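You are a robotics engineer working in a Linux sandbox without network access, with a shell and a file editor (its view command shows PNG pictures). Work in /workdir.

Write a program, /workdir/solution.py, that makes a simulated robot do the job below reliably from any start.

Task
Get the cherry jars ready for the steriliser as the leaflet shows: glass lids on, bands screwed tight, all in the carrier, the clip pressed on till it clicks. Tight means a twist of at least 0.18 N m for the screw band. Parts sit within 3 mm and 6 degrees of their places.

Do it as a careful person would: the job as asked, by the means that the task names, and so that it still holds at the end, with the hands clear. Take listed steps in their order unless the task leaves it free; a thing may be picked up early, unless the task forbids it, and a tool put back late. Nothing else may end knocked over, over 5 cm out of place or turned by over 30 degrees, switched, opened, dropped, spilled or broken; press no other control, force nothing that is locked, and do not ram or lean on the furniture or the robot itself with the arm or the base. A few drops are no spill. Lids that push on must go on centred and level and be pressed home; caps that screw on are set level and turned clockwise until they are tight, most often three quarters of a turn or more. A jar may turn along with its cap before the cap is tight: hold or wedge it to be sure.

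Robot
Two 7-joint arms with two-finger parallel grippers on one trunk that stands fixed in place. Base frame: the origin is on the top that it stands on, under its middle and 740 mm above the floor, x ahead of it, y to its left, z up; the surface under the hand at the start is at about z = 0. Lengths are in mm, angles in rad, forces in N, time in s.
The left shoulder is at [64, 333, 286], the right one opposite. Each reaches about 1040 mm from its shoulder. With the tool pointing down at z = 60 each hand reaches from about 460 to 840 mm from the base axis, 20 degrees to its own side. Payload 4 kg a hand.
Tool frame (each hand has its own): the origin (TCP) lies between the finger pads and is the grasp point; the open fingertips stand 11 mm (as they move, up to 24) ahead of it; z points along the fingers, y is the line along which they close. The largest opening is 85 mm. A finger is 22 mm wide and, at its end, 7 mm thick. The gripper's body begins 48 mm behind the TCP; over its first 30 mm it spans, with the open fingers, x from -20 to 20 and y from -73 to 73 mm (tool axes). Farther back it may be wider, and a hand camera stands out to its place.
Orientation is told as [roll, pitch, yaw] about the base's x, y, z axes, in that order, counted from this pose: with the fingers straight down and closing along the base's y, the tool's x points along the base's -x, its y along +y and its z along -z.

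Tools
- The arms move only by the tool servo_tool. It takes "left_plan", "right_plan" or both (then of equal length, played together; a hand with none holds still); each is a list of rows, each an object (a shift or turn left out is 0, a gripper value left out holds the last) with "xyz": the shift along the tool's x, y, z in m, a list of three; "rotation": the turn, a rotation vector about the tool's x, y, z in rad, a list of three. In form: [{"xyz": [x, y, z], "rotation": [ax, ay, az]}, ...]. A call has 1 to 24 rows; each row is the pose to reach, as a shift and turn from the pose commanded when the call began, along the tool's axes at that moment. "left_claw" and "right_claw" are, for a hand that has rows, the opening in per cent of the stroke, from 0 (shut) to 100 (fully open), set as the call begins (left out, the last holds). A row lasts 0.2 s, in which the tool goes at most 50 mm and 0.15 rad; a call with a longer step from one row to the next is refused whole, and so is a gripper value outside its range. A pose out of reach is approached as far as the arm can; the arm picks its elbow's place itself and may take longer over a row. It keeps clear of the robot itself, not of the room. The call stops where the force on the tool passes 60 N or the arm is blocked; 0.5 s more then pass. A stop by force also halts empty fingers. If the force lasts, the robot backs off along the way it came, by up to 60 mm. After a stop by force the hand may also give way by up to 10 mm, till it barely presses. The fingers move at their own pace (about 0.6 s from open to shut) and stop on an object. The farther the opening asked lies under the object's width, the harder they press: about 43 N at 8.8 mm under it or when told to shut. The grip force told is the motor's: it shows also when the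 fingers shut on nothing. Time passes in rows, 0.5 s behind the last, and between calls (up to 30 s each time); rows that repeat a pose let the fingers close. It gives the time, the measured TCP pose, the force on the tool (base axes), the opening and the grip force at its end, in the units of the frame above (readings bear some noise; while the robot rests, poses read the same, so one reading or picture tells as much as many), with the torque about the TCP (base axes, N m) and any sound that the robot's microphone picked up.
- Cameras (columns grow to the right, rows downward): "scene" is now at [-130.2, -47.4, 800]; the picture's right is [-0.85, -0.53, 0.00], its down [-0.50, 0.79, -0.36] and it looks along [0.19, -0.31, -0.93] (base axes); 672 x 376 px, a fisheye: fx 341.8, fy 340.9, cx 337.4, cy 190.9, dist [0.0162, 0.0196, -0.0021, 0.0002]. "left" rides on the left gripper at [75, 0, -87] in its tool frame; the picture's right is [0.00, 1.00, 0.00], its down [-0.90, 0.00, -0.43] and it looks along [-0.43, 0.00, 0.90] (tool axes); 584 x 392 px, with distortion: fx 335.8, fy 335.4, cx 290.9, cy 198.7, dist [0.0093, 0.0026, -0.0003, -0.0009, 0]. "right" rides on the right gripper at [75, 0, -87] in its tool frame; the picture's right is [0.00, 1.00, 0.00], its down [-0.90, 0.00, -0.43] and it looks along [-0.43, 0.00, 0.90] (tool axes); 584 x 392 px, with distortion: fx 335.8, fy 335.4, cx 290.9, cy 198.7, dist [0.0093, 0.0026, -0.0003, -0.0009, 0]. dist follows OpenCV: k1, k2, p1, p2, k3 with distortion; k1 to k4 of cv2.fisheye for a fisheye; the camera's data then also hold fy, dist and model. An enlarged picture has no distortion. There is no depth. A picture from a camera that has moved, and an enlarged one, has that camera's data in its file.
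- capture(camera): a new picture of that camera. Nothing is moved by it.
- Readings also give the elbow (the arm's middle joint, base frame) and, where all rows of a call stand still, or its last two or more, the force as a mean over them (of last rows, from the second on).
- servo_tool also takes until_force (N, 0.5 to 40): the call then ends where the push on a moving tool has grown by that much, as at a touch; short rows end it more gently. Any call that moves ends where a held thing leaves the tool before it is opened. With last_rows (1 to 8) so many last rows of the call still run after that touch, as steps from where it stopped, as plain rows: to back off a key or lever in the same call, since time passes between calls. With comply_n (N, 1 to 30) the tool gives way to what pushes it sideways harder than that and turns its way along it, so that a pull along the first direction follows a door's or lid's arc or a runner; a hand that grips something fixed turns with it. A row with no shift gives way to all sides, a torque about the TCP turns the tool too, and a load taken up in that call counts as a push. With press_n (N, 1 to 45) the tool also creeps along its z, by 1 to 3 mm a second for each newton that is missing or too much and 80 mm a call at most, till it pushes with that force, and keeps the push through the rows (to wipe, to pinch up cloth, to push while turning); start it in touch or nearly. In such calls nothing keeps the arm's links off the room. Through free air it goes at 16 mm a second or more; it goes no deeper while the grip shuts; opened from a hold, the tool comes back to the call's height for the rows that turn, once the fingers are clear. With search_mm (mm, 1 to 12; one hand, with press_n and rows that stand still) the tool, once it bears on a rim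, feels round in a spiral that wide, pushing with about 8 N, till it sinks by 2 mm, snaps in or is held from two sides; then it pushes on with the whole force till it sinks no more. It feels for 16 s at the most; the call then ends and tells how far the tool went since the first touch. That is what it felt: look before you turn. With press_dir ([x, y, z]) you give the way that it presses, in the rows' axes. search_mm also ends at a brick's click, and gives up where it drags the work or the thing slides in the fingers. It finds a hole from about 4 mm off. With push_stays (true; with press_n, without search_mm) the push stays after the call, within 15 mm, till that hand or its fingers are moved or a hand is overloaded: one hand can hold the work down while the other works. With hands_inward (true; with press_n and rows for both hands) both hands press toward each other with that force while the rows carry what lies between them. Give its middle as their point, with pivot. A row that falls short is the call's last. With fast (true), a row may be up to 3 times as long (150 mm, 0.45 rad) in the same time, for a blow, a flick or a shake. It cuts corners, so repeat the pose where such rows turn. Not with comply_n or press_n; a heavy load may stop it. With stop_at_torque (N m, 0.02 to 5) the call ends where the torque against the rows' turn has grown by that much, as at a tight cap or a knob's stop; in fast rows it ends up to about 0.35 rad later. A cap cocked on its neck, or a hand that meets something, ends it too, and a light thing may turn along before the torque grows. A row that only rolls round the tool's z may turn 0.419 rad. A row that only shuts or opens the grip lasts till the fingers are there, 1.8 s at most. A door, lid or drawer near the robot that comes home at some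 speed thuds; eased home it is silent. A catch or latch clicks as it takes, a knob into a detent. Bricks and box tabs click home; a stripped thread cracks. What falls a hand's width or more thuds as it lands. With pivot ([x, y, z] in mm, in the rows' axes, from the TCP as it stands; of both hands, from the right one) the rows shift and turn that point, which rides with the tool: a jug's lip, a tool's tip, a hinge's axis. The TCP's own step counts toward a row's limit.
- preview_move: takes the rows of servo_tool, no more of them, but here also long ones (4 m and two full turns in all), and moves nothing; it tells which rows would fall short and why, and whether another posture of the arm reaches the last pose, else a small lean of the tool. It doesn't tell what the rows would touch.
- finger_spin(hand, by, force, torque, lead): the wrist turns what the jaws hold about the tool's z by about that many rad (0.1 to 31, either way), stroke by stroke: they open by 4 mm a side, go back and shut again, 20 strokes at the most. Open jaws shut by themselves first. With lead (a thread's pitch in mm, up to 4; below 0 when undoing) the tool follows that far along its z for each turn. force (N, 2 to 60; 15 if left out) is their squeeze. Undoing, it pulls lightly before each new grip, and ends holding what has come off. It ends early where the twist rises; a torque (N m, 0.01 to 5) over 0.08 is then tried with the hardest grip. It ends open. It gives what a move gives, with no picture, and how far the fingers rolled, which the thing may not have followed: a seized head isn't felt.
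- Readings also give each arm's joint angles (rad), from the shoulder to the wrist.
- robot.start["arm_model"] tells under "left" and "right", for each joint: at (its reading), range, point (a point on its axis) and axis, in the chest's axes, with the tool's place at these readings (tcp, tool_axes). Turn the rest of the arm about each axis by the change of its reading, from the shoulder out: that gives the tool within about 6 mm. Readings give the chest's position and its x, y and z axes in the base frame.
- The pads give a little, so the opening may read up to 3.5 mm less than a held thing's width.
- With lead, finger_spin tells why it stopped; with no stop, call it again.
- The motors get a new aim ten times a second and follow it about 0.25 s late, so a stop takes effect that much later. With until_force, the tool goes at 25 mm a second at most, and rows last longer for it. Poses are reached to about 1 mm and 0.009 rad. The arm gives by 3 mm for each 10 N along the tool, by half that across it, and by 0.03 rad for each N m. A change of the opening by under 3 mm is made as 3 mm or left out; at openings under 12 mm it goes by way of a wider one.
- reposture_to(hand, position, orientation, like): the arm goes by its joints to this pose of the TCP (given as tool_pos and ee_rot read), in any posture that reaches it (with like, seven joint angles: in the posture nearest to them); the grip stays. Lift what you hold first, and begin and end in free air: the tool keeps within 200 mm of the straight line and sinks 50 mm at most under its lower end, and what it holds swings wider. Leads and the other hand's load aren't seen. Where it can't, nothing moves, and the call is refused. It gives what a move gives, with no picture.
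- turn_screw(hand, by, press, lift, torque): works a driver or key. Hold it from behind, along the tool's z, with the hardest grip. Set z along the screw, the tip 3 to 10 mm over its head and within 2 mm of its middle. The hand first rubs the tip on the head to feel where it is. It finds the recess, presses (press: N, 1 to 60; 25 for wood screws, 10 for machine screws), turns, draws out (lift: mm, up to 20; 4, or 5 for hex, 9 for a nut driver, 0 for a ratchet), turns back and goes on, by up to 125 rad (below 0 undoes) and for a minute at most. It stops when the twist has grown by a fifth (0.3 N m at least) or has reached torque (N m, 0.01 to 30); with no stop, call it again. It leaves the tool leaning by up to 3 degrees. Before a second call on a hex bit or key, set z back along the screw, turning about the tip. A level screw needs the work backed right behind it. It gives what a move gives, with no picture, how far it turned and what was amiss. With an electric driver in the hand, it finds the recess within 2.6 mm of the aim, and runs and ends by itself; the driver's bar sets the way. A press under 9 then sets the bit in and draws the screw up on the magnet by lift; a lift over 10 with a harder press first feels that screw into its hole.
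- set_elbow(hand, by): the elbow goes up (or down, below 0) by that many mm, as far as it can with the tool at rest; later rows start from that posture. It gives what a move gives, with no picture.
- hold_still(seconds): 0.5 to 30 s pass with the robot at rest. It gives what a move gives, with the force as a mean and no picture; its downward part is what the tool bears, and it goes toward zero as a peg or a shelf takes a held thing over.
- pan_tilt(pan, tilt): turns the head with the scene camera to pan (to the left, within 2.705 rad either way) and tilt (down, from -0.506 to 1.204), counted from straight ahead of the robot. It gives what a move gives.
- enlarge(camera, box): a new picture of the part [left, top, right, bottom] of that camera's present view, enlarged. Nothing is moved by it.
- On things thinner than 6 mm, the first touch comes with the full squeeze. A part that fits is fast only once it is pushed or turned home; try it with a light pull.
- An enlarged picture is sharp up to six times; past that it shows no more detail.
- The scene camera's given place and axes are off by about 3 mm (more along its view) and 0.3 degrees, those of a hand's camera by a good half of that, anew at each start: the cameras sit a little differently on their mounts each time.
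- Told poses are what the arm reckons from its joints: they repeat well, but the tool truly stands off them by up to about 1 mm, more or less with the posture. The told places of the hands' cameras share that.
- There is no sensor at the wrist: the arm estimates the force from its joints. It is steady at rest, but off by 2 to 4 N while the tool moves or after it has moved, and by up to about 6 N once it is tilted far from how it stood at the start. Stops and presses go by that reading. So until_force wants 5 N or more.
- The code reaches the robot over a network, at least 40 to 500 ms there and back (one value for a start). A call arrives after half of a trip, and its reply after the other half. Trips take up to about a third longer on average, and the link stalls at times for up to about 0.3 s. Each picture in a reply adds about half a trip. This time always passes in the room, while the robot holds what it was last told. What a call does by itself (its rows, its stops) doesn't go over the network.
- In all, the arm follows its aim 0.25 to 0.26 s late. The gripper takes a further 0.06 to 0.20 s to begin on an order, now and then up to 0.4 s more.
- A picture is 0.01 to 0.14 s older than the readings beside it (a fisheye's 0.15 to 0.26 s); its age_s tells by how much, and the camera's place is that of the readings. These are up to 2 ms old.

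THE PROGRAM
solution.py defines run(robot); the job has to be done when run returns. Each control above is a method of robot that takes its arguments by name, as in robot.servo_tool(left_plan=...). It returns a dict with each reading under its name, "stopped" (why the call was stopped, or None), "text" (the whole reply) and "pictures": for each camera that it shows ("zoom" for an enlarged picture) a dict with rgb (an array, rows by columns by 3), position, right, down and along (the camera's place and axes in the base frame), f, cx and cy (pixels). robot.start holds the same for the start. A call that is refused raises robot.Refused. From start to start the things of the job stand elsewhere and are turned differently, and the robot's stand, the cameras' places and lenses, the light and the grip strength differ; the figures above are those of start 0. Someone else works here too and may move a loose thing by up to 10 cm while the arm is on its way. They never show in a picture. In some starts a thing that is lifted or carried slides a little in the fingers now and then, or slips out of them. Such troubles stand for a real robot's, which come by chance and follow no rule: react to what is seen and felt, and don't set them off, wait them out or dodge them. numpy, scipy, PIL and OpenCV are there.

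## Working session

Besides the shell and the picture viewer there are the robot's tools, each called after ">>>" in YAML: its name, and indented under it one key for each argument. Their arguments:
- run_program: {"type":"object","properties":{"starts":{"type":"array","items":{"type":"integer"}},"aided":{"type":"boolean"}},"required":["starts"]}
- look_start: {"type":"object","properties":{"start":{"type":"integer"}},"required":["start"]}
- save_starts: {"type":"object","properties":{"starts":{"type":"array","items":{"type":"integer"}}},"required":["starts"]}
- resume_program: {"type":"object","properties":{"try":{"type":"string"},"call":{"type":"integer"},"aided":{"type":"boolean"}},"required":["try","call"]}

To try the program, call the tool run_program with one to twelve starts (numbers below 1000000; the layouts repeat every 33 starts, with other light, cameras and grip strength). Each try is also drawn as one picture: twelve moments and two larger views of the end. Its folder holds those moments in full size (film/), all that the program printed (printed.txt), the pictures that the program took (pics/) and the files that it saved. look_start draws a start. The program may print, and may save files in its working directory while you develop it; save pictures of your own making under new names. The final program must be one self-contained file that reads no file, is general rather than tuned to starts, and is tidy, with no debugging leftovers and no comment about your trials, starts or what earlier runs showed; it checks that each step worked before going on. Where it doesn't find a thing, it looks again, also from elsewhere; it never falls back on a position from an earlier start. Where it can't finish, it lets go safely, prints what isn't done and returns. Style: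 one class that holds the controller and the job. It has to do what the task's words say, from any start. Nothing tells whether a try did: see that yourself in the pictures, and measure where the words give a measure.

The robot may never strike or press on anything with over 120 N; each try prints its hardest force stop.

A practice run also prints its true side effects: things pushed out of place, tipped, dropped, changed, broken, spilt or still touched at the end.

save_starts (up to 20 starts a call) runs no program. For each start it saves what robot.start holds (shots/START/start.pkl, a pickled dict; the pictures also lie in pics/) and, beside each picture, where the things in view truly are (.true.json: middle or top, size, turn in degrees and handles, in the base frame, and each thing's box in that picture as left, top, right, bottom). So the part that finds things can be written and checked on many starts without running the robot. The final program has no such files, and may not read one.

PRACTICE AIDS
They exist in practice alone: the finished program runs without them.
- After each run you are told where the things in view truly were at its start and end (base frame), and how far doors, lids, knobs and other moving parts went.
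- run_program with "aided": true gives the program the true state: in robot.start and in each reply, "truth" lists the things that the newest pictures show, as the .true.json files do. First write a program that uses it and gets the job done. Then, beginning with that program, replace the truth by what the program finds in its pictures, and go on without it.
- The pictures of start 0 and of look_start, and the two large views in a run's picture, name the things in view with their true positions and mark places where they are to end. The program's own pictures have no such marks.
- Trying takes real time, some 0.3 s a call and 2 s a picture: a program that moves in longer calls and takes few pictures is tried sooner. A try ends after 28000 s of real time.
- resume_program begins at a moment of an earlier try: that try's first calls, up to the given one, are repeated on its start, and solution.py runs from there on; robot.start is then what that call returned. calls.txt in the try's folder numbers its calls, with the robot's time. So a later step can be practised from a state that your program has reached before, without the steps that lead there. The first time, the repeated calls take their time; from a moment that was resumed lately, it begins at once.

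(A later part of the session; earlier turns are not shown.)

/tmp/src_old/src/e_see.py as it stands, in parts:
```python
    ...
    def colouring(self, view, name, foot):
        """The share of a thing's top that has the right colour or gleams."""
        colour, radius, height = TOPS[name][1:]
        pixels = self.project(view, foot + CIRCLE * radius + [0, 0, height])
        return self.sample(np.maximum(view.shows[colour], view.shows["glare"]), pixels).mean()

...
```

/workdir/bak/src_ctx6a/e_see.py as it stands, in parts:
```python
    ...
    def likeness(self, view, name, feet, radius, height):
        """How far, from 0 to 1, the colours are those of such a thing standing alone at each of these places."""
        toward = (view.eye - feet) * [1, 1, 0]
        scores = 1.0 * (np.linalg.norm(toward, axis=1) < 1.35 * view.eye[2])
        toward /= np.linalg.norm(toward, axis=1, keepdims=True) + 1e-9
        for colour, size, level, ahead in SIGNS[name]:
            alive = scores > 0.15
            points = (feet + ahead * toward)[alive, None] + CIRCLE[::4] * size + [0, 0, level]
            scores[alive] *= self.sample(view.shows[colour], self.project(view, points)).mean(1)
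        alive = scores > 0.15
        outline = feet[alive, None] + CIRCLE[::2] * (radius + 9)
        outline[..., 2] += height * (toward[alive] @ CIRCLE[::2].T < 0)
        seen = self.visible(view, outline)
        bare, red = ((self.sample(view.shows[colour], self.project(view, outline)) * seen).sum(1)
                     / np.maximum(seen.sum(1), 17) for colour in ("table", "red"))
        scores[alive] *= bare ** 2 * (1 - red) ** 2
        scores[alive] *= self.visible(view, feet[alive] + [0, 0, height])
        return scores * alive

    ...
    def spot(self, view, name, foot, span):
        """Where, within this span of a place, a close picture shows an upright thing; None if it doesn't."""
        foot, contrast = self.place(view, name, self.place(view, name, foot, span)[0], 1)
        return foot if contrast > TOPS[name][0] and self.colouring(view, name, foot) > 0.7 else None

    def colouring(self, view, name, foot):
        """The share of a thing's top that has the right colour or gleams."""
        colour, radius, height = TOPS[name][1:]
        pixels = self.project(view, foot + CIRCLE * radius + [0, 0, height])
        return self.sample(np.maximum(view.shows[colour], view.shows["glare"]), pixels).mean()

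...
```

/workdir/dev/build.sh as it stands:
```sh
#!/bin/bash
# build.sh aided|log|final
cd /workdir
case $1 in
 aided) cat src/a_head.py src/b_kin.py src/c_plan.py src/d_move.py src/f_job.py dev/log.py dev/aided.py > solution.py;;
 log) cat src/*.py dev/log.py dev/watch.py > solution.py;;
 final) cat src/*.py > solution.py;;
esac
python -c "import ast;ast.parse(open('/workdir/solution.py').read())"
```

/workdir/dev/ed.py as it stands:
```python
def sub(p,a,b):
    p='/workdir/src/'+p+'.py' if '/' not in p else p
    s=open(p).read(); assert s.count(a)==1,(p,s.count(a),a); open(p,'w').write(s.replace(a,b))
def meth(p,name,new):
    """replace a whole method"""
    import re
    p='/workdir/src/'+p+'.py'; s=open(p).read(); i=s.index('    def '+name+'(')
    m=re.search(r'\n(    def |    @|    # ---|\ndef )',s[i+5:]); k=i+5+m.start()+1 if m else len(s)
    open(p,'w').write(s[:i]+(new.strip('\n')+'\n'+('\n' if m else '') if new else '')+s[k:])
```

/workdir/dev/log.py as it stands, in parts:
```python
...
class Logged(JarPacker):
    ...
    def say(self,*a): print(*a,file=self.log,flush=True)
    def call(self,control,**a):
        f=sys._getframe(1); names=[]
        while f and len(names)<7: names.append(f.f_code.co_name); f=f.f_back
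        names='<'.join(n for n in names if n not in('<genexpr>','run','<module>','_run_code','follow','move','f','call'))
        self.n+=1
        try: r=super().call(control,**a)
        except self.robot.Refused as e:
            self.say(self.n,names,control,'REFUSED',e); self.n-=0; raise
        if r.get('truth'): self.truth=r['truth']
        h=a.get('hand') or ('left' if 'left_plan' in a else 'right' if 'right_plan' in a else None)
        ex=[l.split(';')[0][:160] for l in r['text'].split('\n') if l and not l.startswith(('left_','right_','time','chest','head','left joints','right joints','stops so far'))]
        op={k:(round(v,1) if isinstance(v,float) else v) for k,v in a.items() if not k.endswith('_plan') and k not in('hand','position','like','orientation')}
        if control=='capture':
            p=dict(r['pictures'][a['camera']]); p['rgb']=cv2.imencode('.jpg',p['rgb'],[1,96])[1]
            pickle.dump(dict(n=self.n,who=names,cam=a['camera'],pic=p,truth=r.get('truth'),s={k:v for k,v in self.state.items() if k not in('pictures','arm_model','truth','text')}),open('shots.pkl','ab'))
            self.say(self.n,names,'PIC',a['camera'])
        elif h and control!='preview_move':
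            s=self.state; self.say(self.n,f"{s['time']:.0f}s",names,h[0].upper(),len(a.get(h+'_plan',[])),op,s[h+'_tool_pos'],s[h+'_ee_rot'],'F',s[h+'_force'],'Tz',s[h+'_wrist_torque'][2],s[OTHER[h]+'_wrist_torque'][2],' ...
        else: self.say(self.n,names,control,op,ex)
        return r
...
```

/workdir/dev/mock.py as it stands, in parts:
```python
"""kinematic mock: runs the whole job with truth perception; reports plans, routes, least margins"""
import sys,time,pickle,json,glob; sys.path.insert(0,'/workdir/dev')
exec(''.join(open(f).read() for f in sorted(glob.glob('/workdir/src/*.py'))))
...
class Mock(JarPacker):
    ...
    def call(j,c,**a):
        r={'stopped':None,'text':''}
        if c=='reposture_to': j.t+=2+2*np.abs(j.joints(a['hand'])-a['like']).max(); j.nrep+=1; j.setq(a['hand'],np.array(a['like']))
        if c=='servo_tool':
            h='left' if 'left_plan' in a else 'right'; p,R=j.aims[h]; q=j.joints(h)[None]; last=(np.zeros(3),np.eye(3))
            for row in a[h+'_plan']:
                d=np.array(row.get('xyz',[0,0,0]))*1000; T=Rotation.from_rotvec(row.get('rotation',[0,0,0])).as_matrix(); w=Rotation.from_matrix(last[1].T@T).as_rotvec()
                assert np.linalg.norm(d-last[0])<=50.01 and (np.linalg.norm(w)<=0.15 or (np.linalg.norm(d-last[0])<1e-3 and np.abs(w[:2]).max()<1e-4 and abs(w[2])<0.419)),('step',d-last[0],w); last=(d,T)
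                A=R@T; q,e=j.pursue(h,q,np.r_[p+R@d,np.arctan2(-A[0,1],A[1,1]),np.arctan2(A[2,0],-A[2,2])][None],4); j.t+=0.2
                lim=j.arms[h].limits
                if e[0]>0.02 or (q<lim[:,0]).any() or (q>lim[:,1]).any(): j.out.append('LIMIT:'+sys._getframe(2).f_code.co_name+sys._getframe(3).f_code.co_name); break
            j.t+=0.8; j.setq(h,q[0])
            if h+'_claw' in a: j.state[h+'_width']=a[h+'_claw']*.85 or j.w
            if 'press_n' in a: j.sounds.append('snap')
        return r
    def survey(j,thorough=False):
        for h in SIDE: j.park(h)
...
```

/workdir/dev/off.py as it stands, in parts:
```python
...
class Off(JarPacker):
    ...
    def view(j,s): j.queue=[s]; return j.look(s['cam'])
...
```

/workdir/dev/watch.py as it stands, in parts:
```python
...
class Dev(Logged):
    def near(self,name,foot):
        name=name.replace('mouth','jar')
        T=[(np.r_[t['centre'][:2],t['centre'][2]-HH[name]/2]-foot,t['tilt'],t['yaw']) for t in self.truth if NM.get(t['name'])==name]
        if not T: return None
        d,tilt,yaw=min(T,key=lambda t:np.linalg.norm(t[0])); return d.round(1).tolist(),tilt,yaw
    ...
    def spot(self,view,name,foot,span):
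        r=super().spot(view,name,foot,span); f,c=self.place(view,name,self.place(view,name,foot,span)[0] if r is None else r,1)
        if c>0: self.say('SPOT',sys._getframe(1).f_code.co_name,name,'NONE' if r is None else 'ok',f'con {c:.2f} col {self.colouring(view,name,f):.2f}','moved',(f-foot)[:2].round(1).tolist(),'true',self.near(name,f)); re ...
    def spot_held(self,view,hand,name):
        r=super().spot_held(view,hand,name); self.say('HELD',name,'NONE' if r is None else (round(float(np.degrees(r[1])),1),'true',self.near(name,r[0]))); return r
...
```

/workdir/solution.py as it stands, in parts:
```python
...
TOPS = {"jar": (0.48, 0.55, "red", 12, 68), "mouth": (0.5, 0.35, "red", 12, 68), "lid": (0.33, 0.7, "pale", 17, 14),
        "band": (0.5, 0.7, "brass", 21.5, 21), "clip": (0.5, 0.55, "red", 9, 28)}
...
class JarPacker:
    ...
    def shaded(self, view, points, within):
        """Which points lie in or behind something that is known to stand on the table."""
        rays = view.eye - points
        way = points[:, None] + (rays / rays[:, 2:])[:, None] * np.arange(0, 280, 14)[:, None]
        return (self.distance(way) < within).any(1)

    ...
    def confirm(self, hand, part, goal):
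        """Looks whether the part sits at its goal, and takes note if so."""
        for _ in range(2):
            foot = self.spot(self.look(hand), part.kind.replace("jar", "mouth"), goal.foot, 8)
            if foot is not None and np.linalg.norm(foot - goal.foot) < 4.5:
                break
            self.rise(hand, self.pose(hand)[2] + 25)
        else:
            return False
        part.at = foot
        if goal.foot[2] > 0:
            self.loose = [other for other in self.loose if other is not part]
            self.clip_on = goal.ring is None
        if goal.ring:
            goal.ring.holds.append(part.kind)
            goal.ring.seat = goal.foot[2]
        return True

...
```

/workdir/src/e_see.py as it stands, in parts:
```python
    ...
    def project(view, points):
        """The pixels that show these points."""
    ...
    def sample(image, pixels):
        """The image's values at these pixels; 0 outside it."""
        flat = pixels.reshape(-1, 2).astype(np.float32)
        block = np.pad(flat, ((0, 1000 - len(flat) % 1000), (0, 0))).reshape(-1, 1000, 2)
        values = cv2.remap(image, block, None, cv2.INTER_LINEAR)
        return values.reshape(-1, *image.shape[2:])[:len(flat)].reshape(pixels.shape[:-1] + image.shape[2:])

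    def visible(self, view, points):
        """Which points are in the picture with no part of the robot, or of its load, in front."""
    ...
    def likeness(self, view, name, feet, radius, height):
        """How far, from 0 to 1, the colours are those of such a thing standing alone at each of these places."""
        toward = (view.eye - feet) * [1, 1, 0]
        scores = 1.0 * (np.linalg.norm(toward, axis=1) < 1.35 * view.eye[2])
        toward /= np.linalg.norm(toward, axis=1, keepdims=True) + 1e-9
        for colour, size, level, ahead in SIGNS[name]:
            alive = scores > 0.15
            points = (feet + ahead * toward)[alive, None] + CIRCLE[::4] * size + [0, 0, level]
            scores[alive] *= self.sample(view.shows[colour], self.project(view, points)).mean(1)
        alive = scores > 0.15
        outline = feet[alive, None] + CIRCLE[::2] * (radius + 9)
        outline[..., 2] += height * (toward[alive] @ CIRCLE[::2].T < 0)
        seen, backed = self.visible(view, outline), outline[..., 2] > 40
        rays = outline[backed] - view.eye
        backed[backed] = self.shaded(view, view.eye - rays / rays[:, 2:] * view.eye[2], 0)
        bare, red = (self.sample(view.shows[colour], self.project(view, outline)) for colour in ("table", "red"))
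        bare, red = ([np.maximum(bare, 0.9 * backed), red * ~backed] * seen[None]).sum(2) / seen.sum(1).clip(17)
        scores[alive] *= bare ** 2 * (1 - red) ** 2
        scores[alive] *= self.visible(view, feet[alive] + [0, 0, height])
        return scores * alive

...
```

>>> run_program:
  starts: [151,159,156,132,134,135,136,138,139,140,141,142]
  aided: true

```text
start 151: the program crashed; ended at 42 s after 20 calls; force stops 0; side effects: none; picture: runs/031_start151/film.png
truly, at the start (base frame, mm): jar carrier middle [148.0, 176.0, 57.0], turned 125.0 degrees; cherry jar middle [130.0, -20.0, 39.0], turned 120.0 degrees; glass lid middle [165.0, -155.0, 7.0], turned 40.0 degrees; cherry jar middle [-118.0, 294.0, 39.0], turned -154.0 degrees; glass lid middle [86.0, -164.0, 7.0], turned 128.0 degrees; cherry jar middle [-89.0, 391.0, 39.0], turned 133.0 degrees; glass lid middle [149.0, -275.0, 7.0], turned 152.0 degrees; screw band middle [307.0, -141.0, 11.0], turned 3.0 degrees; screw band middle [264.0, 21.0, 11.0], turned -118.0 degrees; screw band middle [286.0, -259.0, 11.0], turned -73.0 degrees; spring clip middle [409.0, -74.0, 14.0], turned -79.0 degrees; jar leaflet middle [356.0, 243.0, 133.0], turned -58.0 degrees
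truly, at the end (base frame, mm): jar carrier middle [148.0, 176.0, 57.0], turned 125.0 degrees; cherry jar middle [130.0, -20.0, 39.0], turned 120.0 degrees; glass lid middle [165.0, -155.0, 7.0], turned 40.0 degrees; cherry jar middle [-118.0, 294.0, 39.0], turned -154.0 degrees; glass lid middle [86.0, -164.0, 7.0], turned 128.0 degrees; cherry jar middle [-89.0, 391.0, 39.0], turned 133.0 degrees; glass lid middle [149.0, -275.0, 7.0], turned 152.0 degrees; screw band middle [307.0, -141.0, 11.0], turned 3.0 degrees; screw band middle [264.0, 21.0, 11.0], turned -118.0 degrees; screw band middle [286.0, -259.0, 11.0], turned -73.0 degrees; jar leaflet middle [356.0, 243.0, 133.0], turned -58.0 degrees
Traceback (most recent call last):
  File "solution.py", line 1304, in run
    Dev(robot).run()
    ~~~~~~~~~~~~~~^^
  File "solution.py", line 972, in run
    self.fetch(name)
    ~~~~~~~~~~^^^^^^
  File "solution.py", line 1004, in fetch
    elif not self.sight(plan):
             ~~~~~~~~~~^^^^^^
  File "solution.py", line 1336, in f
    r=getattr(super(Dev,self),n)(*a,**k)
  File "solution.py", line 1043, in sight
    foot = self.spot(view, other.kind, other.at, 24)
  File "solution.py", line 1328, in spot
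    r=super().spot(view,name,foot,span); f,c=self.place(view,name,self.place(view,name,foot,span)[0] if r is None else r,1)
      ^^^^^^^^^^^^
AttributeError: 'super' object has no attribute 'spot'. Did you mean: 'shots'?

start 159: the program crashed; ended at 42 s after 21 calls; force stops 0; side effects: none; picture: runs/031_start159/film.png
truly, at the start (base frame, mm): jar carrier middle [149.0, -201.0, 57.0], turned -49.0 degrees; cherry jar middle [-62.0, -119.0, 39.0], turned -155.0 degrees; glass lid middle [550.0, -309.0, 7.0], turned -78.0 degrees; cherry jar middle [-32.0, 130.0, 39.0], turned 101.0 degrees; glass lid middle [289.0, -341.0, 7.0], turned -123.0 degrees; cherry jar middle [221.0, -7.0, 39.0], turned -122.0 degrees; glass lid middle [270.0, -609.0, 7.0], turned 91.0 degrees; screw band middle [318.0, -87.0, 11.0], turned 171.0 degrees; screw band middle [248.0, -488.0, 11.0], turned 24.0 degrees; screw band middle [433.0, -339.0, 11.0], turned -133.0 degrees; spring clip middle [361.0, -252.0, 14.0], turned -44.0 degrees; jar leaflet middle [441.0, 31.0, 133.0], turned -49.0 degrees
truly, at the end (base frame, mm): jar carrier middle [149.0, -201.0, 57.0], turned -49.0 degrees; glass lid middle [550.0, -309.0, 7.0], turned -78.0 degrees; cherry jar middle [-32.0, 130.0, 39.0], turned 101.0 degrees; glass lid middle [289.0, -341.0, 7.0], turned -123.0 degrees; cherry jar middle [221.0, -7.0, 39.0], turned -122.0 degrees; glass lid middle [270.0, -609.0, 7.0], turned 91.0 degrees; screw band middle [318.0, -87.0, 11.0], turned 171.0 degrees; screw band middle [248.0, -488.0, 11.0], turned 24.0 degrees; screw band middle [433.0, -339.0, 11.0], turned -133.0 degrees; spring clip middle [361.0, -252.0, 14.0], turned -44.0 degrees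; jar leaflet middle [441.0, 31.0, 133.0], turned -49.0 degrees
Traceback (most recent call last):
  File "solution.py", line 1304, in run
    Dev(robot).run()
    ~~~~~~~~~~~~~~^^
  File "solution.py", line 972, in run
    self.fetch(name)
    ~~~~~~~~~~^^^^^^
  File "solution.py", line 1004, in fetch
    elif not self.sight(plan):
             ~~~~~~~~~~^^^^^^
  File "solution.py", line 1336, in f
    r=getattr(super(Dev,self),n)(*a,**k)
  File "solution.py", line 1043, in sight
    foot = self.spot(view, other.kind, other.at, 24)
  File "solution.py", line 1328, in spot
    r=super().spot(view,name,foot,span); f,c=self.place(view,name,self.place(view,name,foot,span)[0] if r is None else r,1)
      ^^^^^^^^^^^^
AttributeError: 'super' object has no attribute 'spot'. Did you mean: 'shots'?

start 156: the program crashed; ended at 39 s after 20 calls; force stops 0; side effects: none; picture: runs/031_start156/film.png
truly, at the start (base frame, mm): jar carrier middle [271.0, -65.0, 57.0], turned 146.0 degrees; cherry jar middle [511.0, -7.0, 39.0], turned -128.0 degrees; glass lid middle [246.0, -424.0, 7.0], turned -78.0 degrees; cherry jar middle [197.0, 118.0, 39.0], turned -168.0 degrees; glass lid middle [95.0, -139.0, 7.0], turned 95.0 degrees; cherry jar middle [559.0, 117.0, 39.0], turned 34.0 degrees; glass lid middle [164.0, -357.0, 7.0], turned 86.0 degrees; screw band middle [473.0, -101.0, 11.0], turned -74.0 degrees; screw band middle [261.0, -535.0, 11.0], turned -86.0 degrees; screw band middle [391.0, -442.0, 11.0], turned 70.0 degrees; spring clip middle [321.0, -283.0, 14.0], turned 39.0 degrees; jar leaflet middle [649.0, -179.0, 133.0], turned -98.0 degrees
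truly, at the end (base frame, mm): jar carrier middle [271.0, -65.0, 57.0], turned 146.0 degrees; cherry jar middle [511.0, -7.0, 39.0], turned -128.0 degrees; glass lid middle [246.0, -424.0, 7.0], turned -78.0 degrees; cherry jar middle [197.0, 118.0, 39.0], turned -168.0 degrees; glass lid middle [95.0, -139.0, 7.0], turned 95.0 degrees; cherry jar middle [559.0, 117.0, 39.0], turned 34.0 degrees; glass lid middle [164.0, -357.0, 7.0], turned 86.0 degrees; screw band middle [473.0, -101.0, 11.0], turned -74.0 degrees; screw band middle [391.0, -442.0, 11.0], turned 70.0 degrees; spring clip middle [321.0, -283.0, 14.0], turned 39.0 degrees; crank middle [295.0, 402.0, 17.0], turned -98.0 degrees; scrap dish middle [382.0, 374.0, 11.0], turned -98.0 degrees; knurled nut middle [331.0, 513.0, 6.0], turned -98.0 degrees
Traceback (most recent call last):
  File "solution.py", line 1304, in run
    Dev(robot).run()
    ~~~~~~~~~~~~~~^^
  File "solution.py", line 972, in run
    self.fetch(name)
    ~~~~~~~~~~^^^^^^
  File "solution.py", line 1004, in fetch
    elif not self.sight(plan):
             ~~~~~~~~~~^^^^^^
  File "solution.py", line 1336, in f
    r=getattr(super(Dev,self),n)(*a,**k)
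  File "solution.py", line 1043, in sight
    foot = self.spot(view, other.kind, other.at, 24)
  File "solution.py", line 1328, in spot
    r=super().spot(view,name,foot,span); f,c=self.place(view,name,self.place(view,name,foot,span)[0] if r is None else r,1)
      ^^^^^^^^^^^^
AttributeError: 'super' object has no attribute 'spot'. Did you mean: 'shots'?

start 132: the program crashed; ended at 47 s after 20 calls; force stops 0; side effects: none; picture: runs/031_start132/film.png
truly, at the start (base frame, mm): jar carrier middle [276.0, -173.0, 57.0], turned -55.0 degrees; cherry jar middle [10.0, -183.0, 39.0], turned 40.0 degrees; glass lid middle [509.0, -452.0, 7.0], turned -80.0 degrees; cherry jar middle [109.0, -4.0, 39.0], turned 32.0 degrees; glass lid middle [395.0, -307.0, 7.0], turned -29.0 degrees; cherry jar middle [225.0, 58.0, 39.0], turned 151.0 degrees; glass lid middle [218.0, -323.0, 7.0], turned 31.0 degrees; screw band middle [354.0, -29.0, 11.0], turned 47.0 degrees; screw band middle [298.0, -547.0, 11.0], turned -103.0 degrees; screw band middle [659.0, -303.0, 11.0], turned 34.0 degrees; spring clip middle [523.0, -275.0, 14.0], turned -46.0 degrees; jar leaflet middle [512.0, 67.0, 133.0], turned -44.0 degrees
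truly, at the end (base frame, mm): jar carrier middle [276.0, -173.0, 57.0], turned -55.0 degrees; cherry jar middle [10.0, -183.0, 39.0], turned 40.0 degrees; glass lid middle [509.0, -452.0, 7.0], turned -80.0 degrees; cherry jar middle [109.0, -4.0, 39.0], turned 32.0 degrees; glass lid middle [395.0, -307.0, 7.0], turned -29.0 degrees; cherry jar middle [225.0, 58.0, 39.0], turned 151.0 degrees; glass lid middle [218.0, -323.0, 7.0], turned 31.0 degrees; screw band middle [354.0, -29.0, 11.0], turned 47.0 degrees; screw band middle [298.0, -547.0, 11.0], turned -103.0 degrees; screw band middle [659.0, -303.0, 11.0], turned 34.0 degrees; spring clip middle [523.0, -275.0, 14.0], turned -46.0 degrees; jar leaflet middle [512.0, 67.0, 133.0], turned -44.0 degrees; scrap dish middle [-94.0, 171.0, 11.0], turned -44.0 degrees; crank middle [-167.0, 116.0, 17.0], turned -44.0 degrees
Traceback (most recent call last):
  File "solution.py", line 1304, in run
    Dev(robot).run()
    ~~~~~~~~~~~~~~^^
  File "solution.py", line 972, in run
    self.fetch(name)
    ~~~~~~~~~~^^^^^^
  File "solution.py", line 1004, in fetch
    elif not self.sight(plan):
             ~~~~~~~~~~^^^^^^
  File "solution.py", line 1336, in f
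    r=getattr(super(Dev,self),n)(*a,**k)
  File "solution.py", line 1043, in sight
    foot = self.spot(view, other.kind, other.at, 24)
  File "solution.py", line 1328, in spot
    r=super().spot(view,name,foot,span); f,c=self.place(view,name,self.place(view,name,foot,span)[0] if r is None else r,1)
      ^^^^^^^^^^^^
AttributeError: 'super' object has no attribute 'spot'. Did you mean: 'shots'?

start 134: the program crashed; ended at 41 s after 20 calls; force stops 0; side effects: none; picture: runs/031_start134/film.png
truly, at the start (base frame, mm): jar carrier middle [334.0, -130.0, 57.0], turned -83.0 degrees; cherry jar middle [376.0, 27.0, 39.0], turned -101.0 degrees; glass lid middle [78.0, -227.0, 7.0], turned 88.0 degrees; cherry jar middle [286.0, 101.0, 39.0], turned 44.0 degrees; glass lid middle [358.0, -525.0, 7.0], turned 162.0 degrees; cherry jar middle [169.0, -14.0, 39.0], turned -126.0 degrees; glass lid middle [258.0, -519.0, 7.0], turned 169.0 degrees; screw band middle [115.0, -126.0, 11.0], turned 13.0 degrees; screw band middle [165.0, -429.0, 11.0], turned 29.0 degrees; screw band middle [181.0, -285.0, 11.0], turned -159.0 degrees; spring clip middle [335.0, -416.0, 14.0], turned -97.0 degrees; jar leaflet middle [632.0, -194.0, 133.0], turned -98.0 degrees
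truly, at the end (base frame, mm): jar carrier middle [334.0, -130.0, 57.0], turned -83.0 degrees; cherry jar middle [376.0, 27.0, 39.0], turned -101.0 degrees; glass lid middle [78.0, -227.0, 7.0], turned 88.0 degrees; cherry jar middle [286.0, 101.0, 39.0], turned 44.0 degrees; glass lid middle [358.0, -525.0, 7.0], turned 162.0 degrees; cherry jar middle [169.0, -14.0, 39.0], turned -126.0 degrees; glass lid middle [258.0, -519.0, 7.0], turned 169.0 degrees; screw band middle [115.0, -126.0, 11.0], turned 13.0 degrees; screw band middle [165.0, -429.0, 11.0], turned 29.0 degrees; screw band middle [181.0, -285.0, 11.0], turned -159.0 degrees; spring clip middle [335.0, -416.0, 14.0], turned -97.0 degrees; jar leaflet middle [632.0, -194.0, 133.0], turned -98.0 degrees; scrap dish middle [386.0, 366.0, 11.0], turned -100.0 degrees; crank middle [300.0, 397.0, 17.0], turned -100.0 degrees
Traceback (most recent call last):
  File "solution.py", line 1304, in run
    Dev(robot).run()
    ~~~~~~~~~~~~~~^^
  File "solution.py", line 972, in run
    self.fetch(name)
    ~~~~~~~~~~^^^^^^
  File "solution.py", line 1004, in fetch
    elif not self.sight(plan):
             ~~~~~~~~~~^^^^^^
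  File "solution.py", line 1336, in f
    r=getattr(super(Dev,self),n)(*a,**k)
  File "solution.py", line 1043, in sight
    foot = self.spot(view, other.kind, other.at, 24)
  File "solution.py", line 1328, in spot
    r=super().spot(view,name,foot,span); f,c=self.place(view,name,self.place(view,name,foot,span)[0] if r is None else r,1)
      ^^^^^^^^^^^^
AttributeError: 'super' object has no attribute 'spot'. Did you mean: 'shots'?

start 135: the program crashed; ended at 42 s after 20 calls; force stops 0; side effects: none; picture: runs/031_start135/film.png
truly, at the start (base frame, mm): jar carrier middle [352.0, 43.0, 57.0], turned -102.0 degrees; cherry jar middle [223.0, 223.0, 39.0], turned 12.0 degrees; glass lid middle [218.0, -115.0, 7.0], turned 26.0 degrees; cherry jar middle [241.0, 363.0, 39.0], turned -112.0 degrees; glass lid middle [370.0, -296.0, 7.0], turned 26.0 degrees; cherry jar middle [421.0, 238.0, 39.0], turned 104.0 degrees; glass lid middle [259.0, -303.0, 7.0], turned 57.0 degrees; screw band middle [330.0, 234.0, 11.0], turned 40.0 degrees; screw band middle [78.0, -164.0, 11.0], turned 106.0 degrees; screw band middle [497.0, -299.0, 11.0], turned -99.0 degrees; spring clip middle [457.0, -150.0, 14.0], turned -108.0 degrees; jar leaflet middle [624.0, 98.0, 133.0], turned -81.0 degrees
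truly, at the end (base frame, mm): jar carrier middle [352.0, 43.0, 57.0], turned -102.0 degrees; cherry jar middle [223.0, 223.0, 39.0], turned 12.0 degrees; glass lid middle [218.0, -115.0, 7.0], turned 26.0 degrees; cherry jar middle [241.0, 363.0, 39.0], turned -112.0 degrees; glass lid middle [370.0, -296.0, 7.0], turned 26.0 degrees; cherry jar middle [421.0, 238.0, 39.0], turned 104.0 degrees; glass lid middle [259.0, -303.0, 7.0], turned 57.0 degrees; screw band middle [330.0, 234.0, 11.0], turned 40.0 degrees; screw band middle [78.0, -164.0, 11.0], turned 106.0 degrees; spring clip middle [457.0, -150.0, 14.0], turned -108.0 degrees; jar leaflet middle [624.0, 98.0, 133.0], turned -81.0 degrees; scrap dish middle [194.0, 525.0, 11.0], turned -79.0 degrees; domed lid middle [236.0, 675.0, 18.0], turned -79.0 degrees; crank middle [103.0, 522.0, 17.0], turned -79.0 degrees; knurled nut middle [100.0, 639.0, 6.0], turned -79.0 degrees
Traceback (most recent call last):
  File "solution.py", line 1304, in run
    Dev(robot).run()
    ~~~~~~~~~~~~~~^^
  File "solution.py", line 972, in run
    self.fetch(name)
    ~~~~~~~~~~^^^^^^
  File "solution.py", line 1004, in fetch
    elif not self.sight(plan):
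             ~~~~~~~~~~^^^^^^
  File "solution.py", line 1336, in f
    r=getattr(super(Dev,self),n)(*a,**k)
  File "solution.py", line 1043, in sight
    foot = self.spot(view, other.kind, other.at, 24)
  File "solution.py", line 1328, in spot
    r=super().spot(view,name,foot,span); f,c=self.place(view,name,self.place(view,name,foot,span)[0] if r is None else r,1)
      ^^^^^^^^^^^^
AttributeError: 'super' object has no attribute 'spot'. Did you mean: 'shots'?

start 136: the program crashed; ended at 44 s after 20 calls; force stops 0; side effects: none; picture: runs/031_start136/film.png
truly, at the start (base frame, mm): jar carrier middle [115.0, 117.0, 57.0], turned -64.0 degrees; cherry jar middle [-109.0, 173.0, 39.0], turned -74.0 degrees; glass lid middle [79.0, -161.0, 7.0], turned -126.0 degrees; cherry jar middle [-25.0, 420.0, 39.0], turned -113.0 degrees; glass lid middle [230.0, -149.0, 7.0], turned -144.0 degrees; cherry jar middle [4.0, 222.0, 39.0], turned 64.0 degrees; glass lid middle [233.0, -248.0, 7.0], turned 140.0 degrees; screw band middle [301.0, -198.0, 11.0], turned 62.0 degrees; screw band middle [231.0, 221.0, 11.0], turned 153.0 degrees; screw band middle [395.0, -140.0, 11.0], turned 106.0 degrees; spring clip middle [337.0, -6.0, 14.0], turned 81.0 degrees; jar leaflet middle [394.0, 273.0, 133.0], turned -56.0 degrees
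truly, at the end (base frame, mm): jar carrier middle [115.0, 117.0, 57.0], turned -64.0 degrees; cherry jar middle [-109.0, 173.0, 39.0], turned -74.0 degrees; glass lid middle [79.0, -161.0, 7.0], turned -126.0 degrees; cherry jar middle [-25.0, 420.0, 39.0], turned -113.0 degrees; cherry jar middle [4.0, 222.0, 39.0], turned 64.0 degrees; glass lid middle [233.0, -248.0, 7.0], turned 140.0 degrees; screw band middle [231.0, 221.0, 11.0], turned 153.0 degrees; screw band middle [395.0, -140.0, 11.0], turned 106.0 degrees; spring clip middle [337.0, -6.0, 14.0], turned 81.0 degrees; scrap dish middle [-176.0, 504.0, 11.0], turned -56.0 degrees; crank middle [-259.0, 466.0, 17.0], turned -56.0 degrees; jar leaflet middle [394.0, 273.0, 133.0], turned -56.0 degrees
Traceback (most recent call last):
  File "solution.py", line 1304, in run
    Dev(robot).run()
    ~~~~~~~~~~~~~~^^
  File "solution.py", line 972, in run
    self.fetch(name)
    ~~~~~~~~~~^^^^^^
  File "solution.py", line 1004, in fetch
    elif not self.sight(plan):
             ~~~~~~~~~~^^^^^^
  File "solution.py", line 1336, in f
    r=getattr(super(Dev,self),n)(*a,**k)
  File "solution.py", line 1043, in sight
    foot = self.spot(view, other.kind, other.at, 24)
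  File "solution.py", line 1328, in spot
    r=super().spot(view,name,foot,span); f,c=self.place(view,name,self.place(view,name,foot,span)[0] if r is None else r,1)
      ^^^^^^^^^^^^
AttributeError: 'super' object has no attribute 'spot'. Did you mean: 'shots'?

start 138: the program crashed; ended at 50 s after 20 calls; force stops 0; side effects: none; picture: runs/031_start138/film.png
truly, at the start (base frame, mm): jar carrier middle [218.0, 27.0, 57.0], turned 61.0 degrees; cherry jar middle [66.0, 220.0, 39.0], turned -161.0 degrees; glass lid middle [453.0, -220.0, 7.0], turned -40.0 degrees; cherry jar middle [-45.0, -129.0, 39.0], turned 0.0 degrees; glass lid middle [254.0, -366.0, 7.0], turned -114.0 degrees; cherry jar middle [-29.0, 143.0, 39.0], turned 86.0 degrees; glass lid middle [535.0, -245.0, 7.0], turned -94.0 degrees; screw band middle [383.0, -166.0, 11.0], turned 42.0 degrees; screw band middle [155.0, -280.0, 11.0], turned 158.0 degrees; screw band middle [573.0, -123.0, 11.0], turned 126.0 degrees; spring clip middle [451.0, -32.0, 14.0], turned -37.0 degrees; jar leaflet middle [384.0, 213.0, 133.0], turned -30.0 degrees
truly, at the end (base frame, mm): jar carrier middle [218.0, 27.0, 57.0], turned 61.0 degrees; cherry jar middle [66.0, 220.0, 39.0], turned -161.0 degrees; glass lid middle [453.0, -220.0, 7.0], turned -40.0 degrees; glass lid middle [254.0, -366.0, 7.0], turned -114.0 degrees; cherry jar middle [-29.0, 143.0, 39.0], turned 86.0 degrees; screw band middle [383.0, -166.0, 11.0], turned 42.0 degrees; screw band middle [155.0, -280.0, 11.0], turned 158.0 degrees; jar leaflet middle [384.0, 213.0, 133.0], turned -30.0 degrees; scrap dish middle [-246.0, 191.0, 11.0], turned -30.0 degrees; crank middle [-305.0, 121.0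, 17.0], turned -30.0 degrees; domed lid middle [-332.0, 322.0, 18.0], turned -30.0 degrees
Traceback (most recent call last):
  File "solution.py", line 1304, in run
    Dev(robot).run()
    ~~~~~~~~~~~~~~^^
  File "solution.py", line 972, in run
    self.fetch(name)
    ~~~~~~~~~~^^^^^^
  File "solution.py", line 1004, in fetch
    elif not self.sight(plan):
             ~~~~~~~~~~^^^^^^
  File "solution.py", line 1336, in f
    r=getattr(super(Dev,self),n)(*a,**k)
  File "solution.py", line 1043, in sight
    foot = self.spot(view, other.kind, other.at, 24)
  File "solution.py", line 1328, in spot
    r=super().spot(view,name,foot,span); f,c=self.place(view,name,self.place(view,name,foot,span)[0] if r is None else r,1)
      ^^^^^^^^^^^^
AttributeError: 'super' object has no attribute 'spot'. Did you mean: 'shots'?

start 139: the program crashed; ended at 46 s after 21 calls; force stops 0; side effects: none; picture: runs/031_start139/film.png
truly, at the start (base frame, mm): jar carrier middle [111.0, 138.0, 57.0], turned -57.0 degrees; cherry jar middle [-106.0, 175.0, 39.0], turned 47.0 degrees; glass lid middle [218.0, -29.0, 7.0], turned 108.0 degrees; cherry jar middle [-110.0, 400.0, 39.0], turned -87.0 degrees; glass lid middle [429.0, -94.0, 7.0], turned 83.0 degrees; cherry jar middle [-50.0, 239.0, 39.0], turned 136.0 degrees; glass lid middle [202.0, -139.0, 7.0], turned -3.0 degrees; screw band middle [86.0, -106.0, 11.0], turned 114.0 degrees; screw band middle [256.0, 188.0, 11.0], turned 18.0 degrees; screw band middle [156.0, -218.0, 11.0], turned 115.0 degrees; spring clip middle [326.0, 40.0, 14.0], turned -13.0 degrees; jar leaflet middle [350.0, 331.0, 133.0], turned -50.0 degrees
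truly, at the end (base frame, mm): jar carrier middle [111.0, 138.0, 57.0], turned -57.0 degrees; cherry jar middle [-106.0, 175.0, 39.0], turned 47.0 degrees; glass lid middle [218.0, -29.0, 7.0], turned 108.0 degrees; cherry jar middle [-110.0, 400.0, 39.0], turned -87.0 degrees; glass lid middle [429.0, -94.0, 7.0], turned 83.0 degrees; cherry jar middle [-50.0, 239.0, 39.0], turned 136.0 degrees; screw band middle [86.0, -106.0, 11.0], turned 114.0 degrees; screw band middle [256.0, 188.0, 11.0], turned 18.0 degrees; screw band middle [156.0, -218.0, 11.0], turned 115.0 degrees; spring clip middle [326.0, 40.0, 14.0], turned -13.0 degrees; scrap dish middle [-222.0, 518.0, 11.0], turned -52.0 degrees; crank middle [-302.0, 474.0, 17.0], turned -52.0 degrees; jar leaflet middle [350.0, 331.0, 133.0], turned -50.0 degrees
Traceback (most recent call last):
  File "solution.py", line 1304, in run
    Dev(robot).run()
    ~~~~~~~~~~~~~~^^
  File "solution.py", line 972, in run
    self.fetch(name)
    ~~~~~~~~~~^^^^^^
  File "solution.py", line 1004, in fetch
    elif not self.sight(plan):
             ~~~~~~~~~~^^^^^^
  File "solution.py", line 1336, in f
    r=getattr(super(Dev,self),n)(*a,**k)
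  File "solution.py", line 1043, in sight
    foot = self.spot(view, other.kind, other.at, 24)
  File "solution.py", line 1328, in spot
    r=super().spot(view,name,foot,span); f,c=self.place(view,name,self.place(view,name,foot,span)[0] if r is None else r,1)
      ^^^^^^^^^^^^
AttributeError: 'super' object has no attribute 'spot'. Did you mean: 'shots'?

start 140: the program crashed; ended at 41 s after 21 calls; force stops 0; side effects: none; picture: runs/031_start140/film.png
truly, at the start (base frame, mm): jar carrier middle [307.0, 75.0, 57.0], turned -83.0 degrees; cherry jar middle [227.0, 398.0, 39.0], turned 97.0 degrees; glass lid middle [313.0, -237.0, 7.0], turned -91.0 degrees; cherry jar middle [308.0, 318.0, 39.0], turned -142.0 degrees; glass lid middle [257.0, -156.0, 7.0], turned 170.0 degrees; cherry jar middle [454.0, 375.0, 39.0], turned -97.0 degrees; glass lid middle [383.0, -54.0, 7.0], turned 138.0 degrees; screw band middle [450.0, 165.0, 11.0], turned -22.0 degrees; screw band middle [180.0, -180.0, 11.0], turned 3.0 degrees; screw band middle [470.0, -248.0, 11.0], turned 125.0 degrees; spring clip middle [499.0, -61.0, 14.0], turned -79.0 degrees; jar leaflet middle [637.0, 131.0, 133.0], turned -79.0 degrees
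truly, at the end (base frame, mm): jar carrier middle [307.0, 75.0, 57.0], turned -83.0 degrees; cherry jar middle [227.0, 398.0, 39.0], turned 97.0 degrees; glass lid middle [313.0, -237.0, 7.0], turned -91.0 degrees; cherry jar middle [308.0, 318.0, 39.0], turned -142.0 degrees; glass lid middle [257.0, -156.0, 7.0], turned 170.0 degrees; cherry jar middle [454.0, 375.0, 39.0], turned -97.0 degrees; glass lid middle [383.0, -54.0, 7.0], turned 138.0 degrees; screw band middle [450.0, 165.0, 11.0], turned -22.0 degrees; screw band middle [180.0, -180.0, 11.0], turned 3.0 degrees; spring clip middle [499.0, -61.0, 14.0], turned -79.0 degrees; scrap dish middle [206.0, 579.0, 11.0], turned -79.0 degrees; crank middle [115.0, 577.0, 17.0], turned -79.0 degrees; jar leaflet middle [637.0, 131.0, 133.0], turned -79.0 degrees; domed lid middle [250.0, 729.0, 18.0], turned -79.0 degrees; knurled nut middle [114.0, 694.0, 6.0], turned -79.0 degrees
Traceback (most recent call last):
  File "solution.py", line 1304, in run
    Dev(robot).run()
    ~~~~~~~~~~~~~~^^
  File "solution.py", line 972, in run
    self.fetch(name)
    ~~~~~~~~~~^^^^^^
  File "solution.py", line 1004, in fetch
    elif not self.sight(plan):
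             ~~~~~~~~~~^^^^^^
  File "solution.py", line 1336, in f
    r=getattr(super(Dev,self),n)(*a,**k)
  File "solution.py", line 1043, in sight
    foot = self.spot(view, other.kind, other.at, 24)
  File "solution.py", line 1328, in spot
    r=super().spot(view,name,foot,span); f,c=self.place(view,name,self.place(view,name,foot,span)[0] if r is None else r,1)
      ^^^^^^^^^^^^
AttributeError: 'super' object has no attribute 'spot'. Did you mean: 'shots'?

start 141: the program crashed; ended at 40 s after 20 calls; force stops 0; side effects: none; picture: runs/031_start141/film.png
truly, at the start (base frame, mm): jar carrier middle [372.0, -29.0, 57.0], turned -94.0 degrees; cherry jar middle [242.0, 132.0, 39.0], turned -108.0 degrees; glass lid middle [205.0, -48.0, 7.0], turned 134.0 degrees; cherry jar middle [367.0, 245.0, 39.0], turned 6.0 degrees; glass lid middle [237.0, -383.0, 7.0], turned -89.0 degrees; cherry jar middle [445.0, 127.0, 39.0], turned 174.0 degrees; glass lid middle [227.0, -171.0, 7.0], turned 67.0 degrees; screw band middle [144.0, -154.0, 11.0], turned -154.0 degrees; screw band middle [262.0, -267.0, 11.0], turned -84.0 degrees; screw band middle [438.0, -391.0, 11.0], turned -45.0 degrees; spring clip middle [404.0, -237.0, 14.0], turned -101.0 degrees; jar leaflet middle [633.0, -60.0, 133.0], turned -97.0 degrees
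truly, at the end (base frame, mm): jar carrier middle [372.0, -29.0, 57.0], turned -94.0 degrees; cherry jar middle [242.0, 132.0, 39.0], turned -108.0 degrees; glass lid middle [205.0, -48.0, 7.0], turned 134.0 degrees; cherry jar middle [367.0, 245.0, 39.0], turned 6.0 degrees; glass lid middle [237.0, -383.0, 7.0], turned -89.0 degrees; cherry jar middle [445.0, 127.0, 39.0], turned 174.0 degrees; glass lid middle [227.0, -171.0, 7.0], turned 67.0 degrees; screw band middle [144.0, -154.0, 11.0], turned -154.0 degrees; screw band middle [262.0, -267.0, 11.0], turned -84.0 degrees; screw band middle [438.0, -391.0, 11.0], turned -45.0 degrees; spring clip middle [404.0, -237.0, 14.0], turned -101.0 degrees; jar leaflet middle [633.0, -60.0, 133.0], turned -97.0 degrees; scrap dish middle [350.0, 472.0, 11.0], turned -97.0 degrees; crank middle [262.0, 498.0, 17.0], turned -97.0 degrees; knurled nut middle [296.0, 609.0, 6.0], turned -97.0 degrees
Traceback (most recent call last):
  File "solution.py", line 1304, in run
    Dev(robot).run()
    ~~~~~~~~~~~~~~^^
  File "solution.py", line 972, in run
    self.fetch(name)
    ~~~~~~~~~~^^^^^^
  File "solution.py", line 1004, in fetch
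    elif not self.sight(plan):
             ~~~~~~~~~~^^^^^^
  File "solution.py", line 1336, in f
    r=getattr(super(Dev,self),n)(*a,**k)
  File "solution.py", line 1043, in sight
    foot = self.spot(view, other.kind, other.at, 24)
  File "solution.py", line 1328, in spot
    r=super().spot(view,name,foot,span); f,c=self.place(view,name,self.place(view,name,foot,span)[0] if r is None else r,1)
      ^^^^^^^^^^^^
AttributeError: 'super' object has no attribute 'spot'. Did you mean: 'shots'?

start 142: the program crashed; ended at 39 s after 21 calls; force stops 0; side effects: none; picture: runs/031_start142/film.png
truly, at the start (base frame, mm): jar carrier middle [262.0, 90.0, 57.0], turned -89.0 degrees; cherry jar middle [350.0, 248.0, 39.0], turned -8.0 degrees; glass lid middle [198.0, -71.0, 7.0], turned -104.0 degrees; cherry jar middle [171.0, 355.0, 39.0], turned 65.0 degrees; glass lid middle [172.0, -151.0, 7.0], turned 9.0 degrees; cherry jar middle [429.0, 349.0, 39.0], turned -36.0 degrees; glass lid middle [276.0, -181.0, 7.0], turned 4.0 degrees; screw band middle [416.0, 168.0, 11.0], turned 176.0 degrees; screw band middle [449.0, -204.0, 11.0], turned 153.0 degrees; screw band middle [364.0, -221.0, 11.0], turned -2.0 degrees; spring clip middle [377.0, -78.0, 14.0], turned -84.0 degrees; jar leaflet middle [621.0, 64.0, 133.0], turned -90.0 degrees
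truly, at the end (base frame, mm): jar carrier middle [262.0, 90.0, 57.0], turned -89.0 degrees; cherry jar middle [350.0, 248.0, 39.0], turned -8.0 degrees; glass lid middle [198.0, -71.0, 7.0], turned -104.0 degrees; cherry jar middle [171.0, 355.0, 39.0], turned 65.0 degrees; glass lid middle [172.0, -151.0, 7.0], turned 9.0 degrees; cherry jar middle [429.0, 349.0, 39.0], turned -36.0 degrees; glass lid middle [276.0, -181.0, 7.0], turned 4.0 degrees; screw band middle [416.0, 168.0, 11.0], turned 176.0 degrees; screw band middle [449.0, -204.0, 11.0], turned 153.0 degrees; screw band middle [364.0, -221.0, 11.0], turned -2.0 degrees; spring clip middle [377.0, -78.0, 14.0], turned -84.0 degrees; jar leaflet middle [621.0, 64.0, 133.0], turned -90.0 degrees; scrap dish middle [278.0, 575.0, 11.0], turned -90.0 degrees; crank middle [188.0, 590.0, 17.0], turned -90.0 degrees; knurled nut middle [208.0, 705.0, 6.0], turned -90.0 degrees; domed lid middle [348.0, 715.0, 18.0], turned -90.0 degrees
Traceback (most recent call last):
  File "solution.py", line 1304, in run
    Dev(robot).run()
    ~~~~~~~~~~~~~~^^
  File "solution.py", line 972, in run
    self.fetch(name)
    ~~~~~~~~~~^^^^^^
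  File "solution.py", line 1004, in fetch
    elif not self.sight(plan):
             ~~~~~~~~~~^^^^^^
  File "solution.py", line 1336, in f
    r=getattr(super(Dev,self),n)(*a,**k)
  File "solution.py", line 1043, in sight
    foot = self.spot(view, other.kind, other.at, 24)
  File "solution.py", line 1328, in spot
    r=super().spot(view,name,foot,span); f,c=self.place(view,name,self.place(view,name,foot,span)[0] if r is None else r,1)
      ^^^^^^^^^^^^
AttributeError: 'super' object has no attribute 'spot'. Did you mean: 'shots'?
```

```bash
cd /workdir && ls /tmp/src_old; diff -q bak/src_ctx6a src; cp bak/src_ctx6a/e_s*.py src/; rm -rf /tmp/src_old; cat > /tmp/p.py <<'E'
import sys; sys.path.insert(0,'/workdir/dev')
from ed import *
sub('e_see','''        seen = self.visible(view, outline)
        bare, red = ((self.sample(view.shows[colour], self.project(view, outline)) * seen).sum(1)
                     / np.maximum(seen.sum(1), 17) for colour in ("table", "red"))
''','''        seen, backed = self.visible(view, outline), outline[..., 2] > 40
        rays = outline[backed] - view.eye
        backed[backed] = self.shaded(view, view.eye - rays / rays[:, 2:] * view.eye[2], 0)
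        bare, red = (self.sample(view.shows[colour], self.project(view, outline)) for colour in ("table", "red"))
        bare, red = ([np.maximum(bare, 0.9 * backed), red * ~backed] * seen[None]).sum(2) / seen.sum(1).clip(17)
''')
sub('e_see','self.colouring(view, name, foot) > 0.7','self.colouring(view, name, foot) > TOPS[name][1]')
sub('e_see','TOPS[name][1:]','TOPS[name][2:]')
sub('f_job','np.linalg.norm(foot - goal.foot) < 4.5','np.linalg.norm(foot - goal.foot) < 6')
sub('/workdir/dev/log.py',"'w',s[h+'_width'],ex or '')","'w',s[h+'_width'],'q3',s[h+'_joint angles'][2],ex or '')")
sub('/workdir/dev/watch.py',"""        return r
    all={}""","""        for t in r.get('truth') or []:
            if 'leaflet' in t['name'] or 'carrier' in t['name']:
                o=self.was.setdefault(t['name'],t['centre'])
                if np.linalg.norm(np.subtract(o,t['centre']))>1.5: self.say('EVENT moved',t['name'],o,t['centre']); self.was[t['name']]=t['centre']
        return r
    all={}; was={}""")
sub('/workdir/dev/watch.py',"'true',self.near(name,f)); return r","'true',self.near(name,f))\n        return r")
E
python /tmp/p.py && bash dev/build.sh log; diff bak/src_ctx6a/e_see.py src/e_see.py | wc -l; (OMP_NUM_THREADS=1 python dev/evalsurvey.py '026_start12[23]' | cut -c1-80 & OMP_NUM_THREADS=1 python dev/mock.py 3; wait); python -m pyflakes solution.py 2>&1 | head
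```

```text
a_head.py
b_kin.py
c_plan.py
d_move.py
e_see.py
e_survey.py
f_job.py
src
Files bak/src_ctx6a/a_head.py and src/a_head.py differ
Files bak/src_ctx6a/e_see.py and src/e_see.py differ
Files bak/src_ctx6a/e_survey.py and src/e_survey.py differ
18
3 jL jR jR-0.2 lL lR lL bL bL bR Tl:0/5 Tr:0/12 Tl:0/5 cL | 812s cpu7
122 10 min c0.39/5 maxerr l0.49/6 next (0.25, 'lid') car 6 0 [(90, 761, -2, 225)
123 10 min l0.49/3 maxerr b0.73/8 next (0.33, 'jar') car 3 1 [(10, 805, 0, 230),
python3.13: No module named pyflakes
```

>>> run_program:
  starts: [159,151]
  aided: true

```text
start 159: the program ran to its end; ended at 1043 s after 578 calls; force stops 0; side effects: none; picture: runs/032_start159/film.png
truly, at the start (base frame, mm): jar carrier middle [149.0, -201.0, 57.0], turned -49.0 degrees; cherry jar middle [-62.0, -119.0, 39.0], turned -155.0 degrees; glass lid middle [550.0, -309.0, 7.0], turned -78.0 degrees; cherry jar middle [-32.0, 130.0, 39.0], turned 101.0 degrees; glass lid middle [289.0, -341.0, 7.0], turned -123.0 degrees; cherry jar middle [221.0, -7.0, 39.0], turned -122.0 degrees; glass lid middle [270.0, -609.0, 7.0], turned 91.0 degrees; screw band middle [318.0, -87.0, 11.0], turned 171.0 degrees; screw band middle [248.0, -488.0, 11.0], turned 24.0 degrees; screw band middle [433.0, -339.0, 11.0], turned -133.0 degrees; spring clip middle [361.0, -252.0, 14.0], turned -44.0 degrees; jar leaflet middle [441.0, 31.0, 133.0], turned -49.0 degrees
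truly, at the end (base frame, mm): jar carrier middle [148.0, -202.0, 57.0], turned -49.0 degrees; cherry jar middle [102.0, -188.0, 43.0], turned 138.0 degrees; glass lid middle [102.0, -188.0, 83.0], turned -99.0 degrees; cherry jar middle [159.0, -250.0, 43.0], turned 38.0 degrees; glass lid middle [184.0, -172.0, 83.0], turned 126.0 degrees; cherry jar middle [184.0, -172.0, 43.0], turned 127.0 degrees; glass lid middle [160.0, -250.0, 83.0], turned 139.0 degrees; screw band middle [184.0, -172.0, 81.0], turned -132.0 degrees; screw band middle [102.0, -188.0, 81.0], turned -141.0 degrees; screw band middle [159.0, -250.0, 81.0], turned -31.0 degrees; spring clip middle [148.0, -202.0, 107.0], turned -59.0 degrees; jar leaflet middle [441.0, 31.0, 133.0], turned -49.0 degrees

start 151: the program ran to its end; ended at 347 s after 157 calls; force stops 0; side effects: none; picture: runs/032_start151/film.png
truly, at the start (base frame, mm): jar carrier middle [148.0, 176.0, 57.0], turned 125.0 degrees; cherry jar middle [130.0, -20.0, 39.0], turned 120.0 degrees; glass lid middle [165.0, -155.0, 7.0], turned 40.0 degrees; cherry jar middle [-118.0, 294.0, 39.0], turned -154.0 degrees; glass lid middle [86.0, -164.0, 7.0], turned 128.0 degrees; cherry jar middle [-89.0, 391.0, 39.0], turned 133.0 degrees; glass lid middle [149.0, -275.0, 7.0], turned 152.0 degrees; screw band middle [307.0, -141.0, 11.0], turned 3.0 degrees; screw band middle [264.0, 21.0, 11.0], turned -118.0 degrees; screw band middle [286.0, -259.0, 11.0], turned -73.0 degrees; spring clip middle [409.0, -74.0, 14.0], turned -79.0 degrees; jar leaflet middle [356.0, 243.0, 133.0], turned -58.0 degrees
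truly, at the end (base frame, mm): jar carrier middle [148.0, 176.0, 57.0], turned 125.0 degrees; cherry jar middle [190.0, 157.0, 43.0], turned 112.0 degrees; glass lid middle [165.0, -155.0, 7.0], turned 40.0 degrees; cherry jar middle [143.0, 225.0, 43.0], turned 152.0 degrees; glass lid middle [86.0, -164.0, 7.0], turned 128.0 degrees; cherry jar middle [-89.0, 391.0, 39.0], turned 133.0 degrees; glass lid middle [149.0, -275.0, 7.0], turned 152.0 degrees; screw band middle [307.0, -141.0, 11.0], turned 3.0 degrees; screw band middle [264.0, 21.0, 11.0], turned -118.0 degrees; screw band middle [286.0, -259.0, 11.0], turned -73.0 degrees; spring clip middle [409.0, -74.0, 14.0], turned -79.0 degrees
Not finished: a jar could not be found, reached or seated. Left to do: 1 jar(s) to put in place, 3 lid(s) to put in place, 3 band(s) to put in place, 1 clip(s) to put in place, 3 band(s) to tighten, the clip to press on.
```

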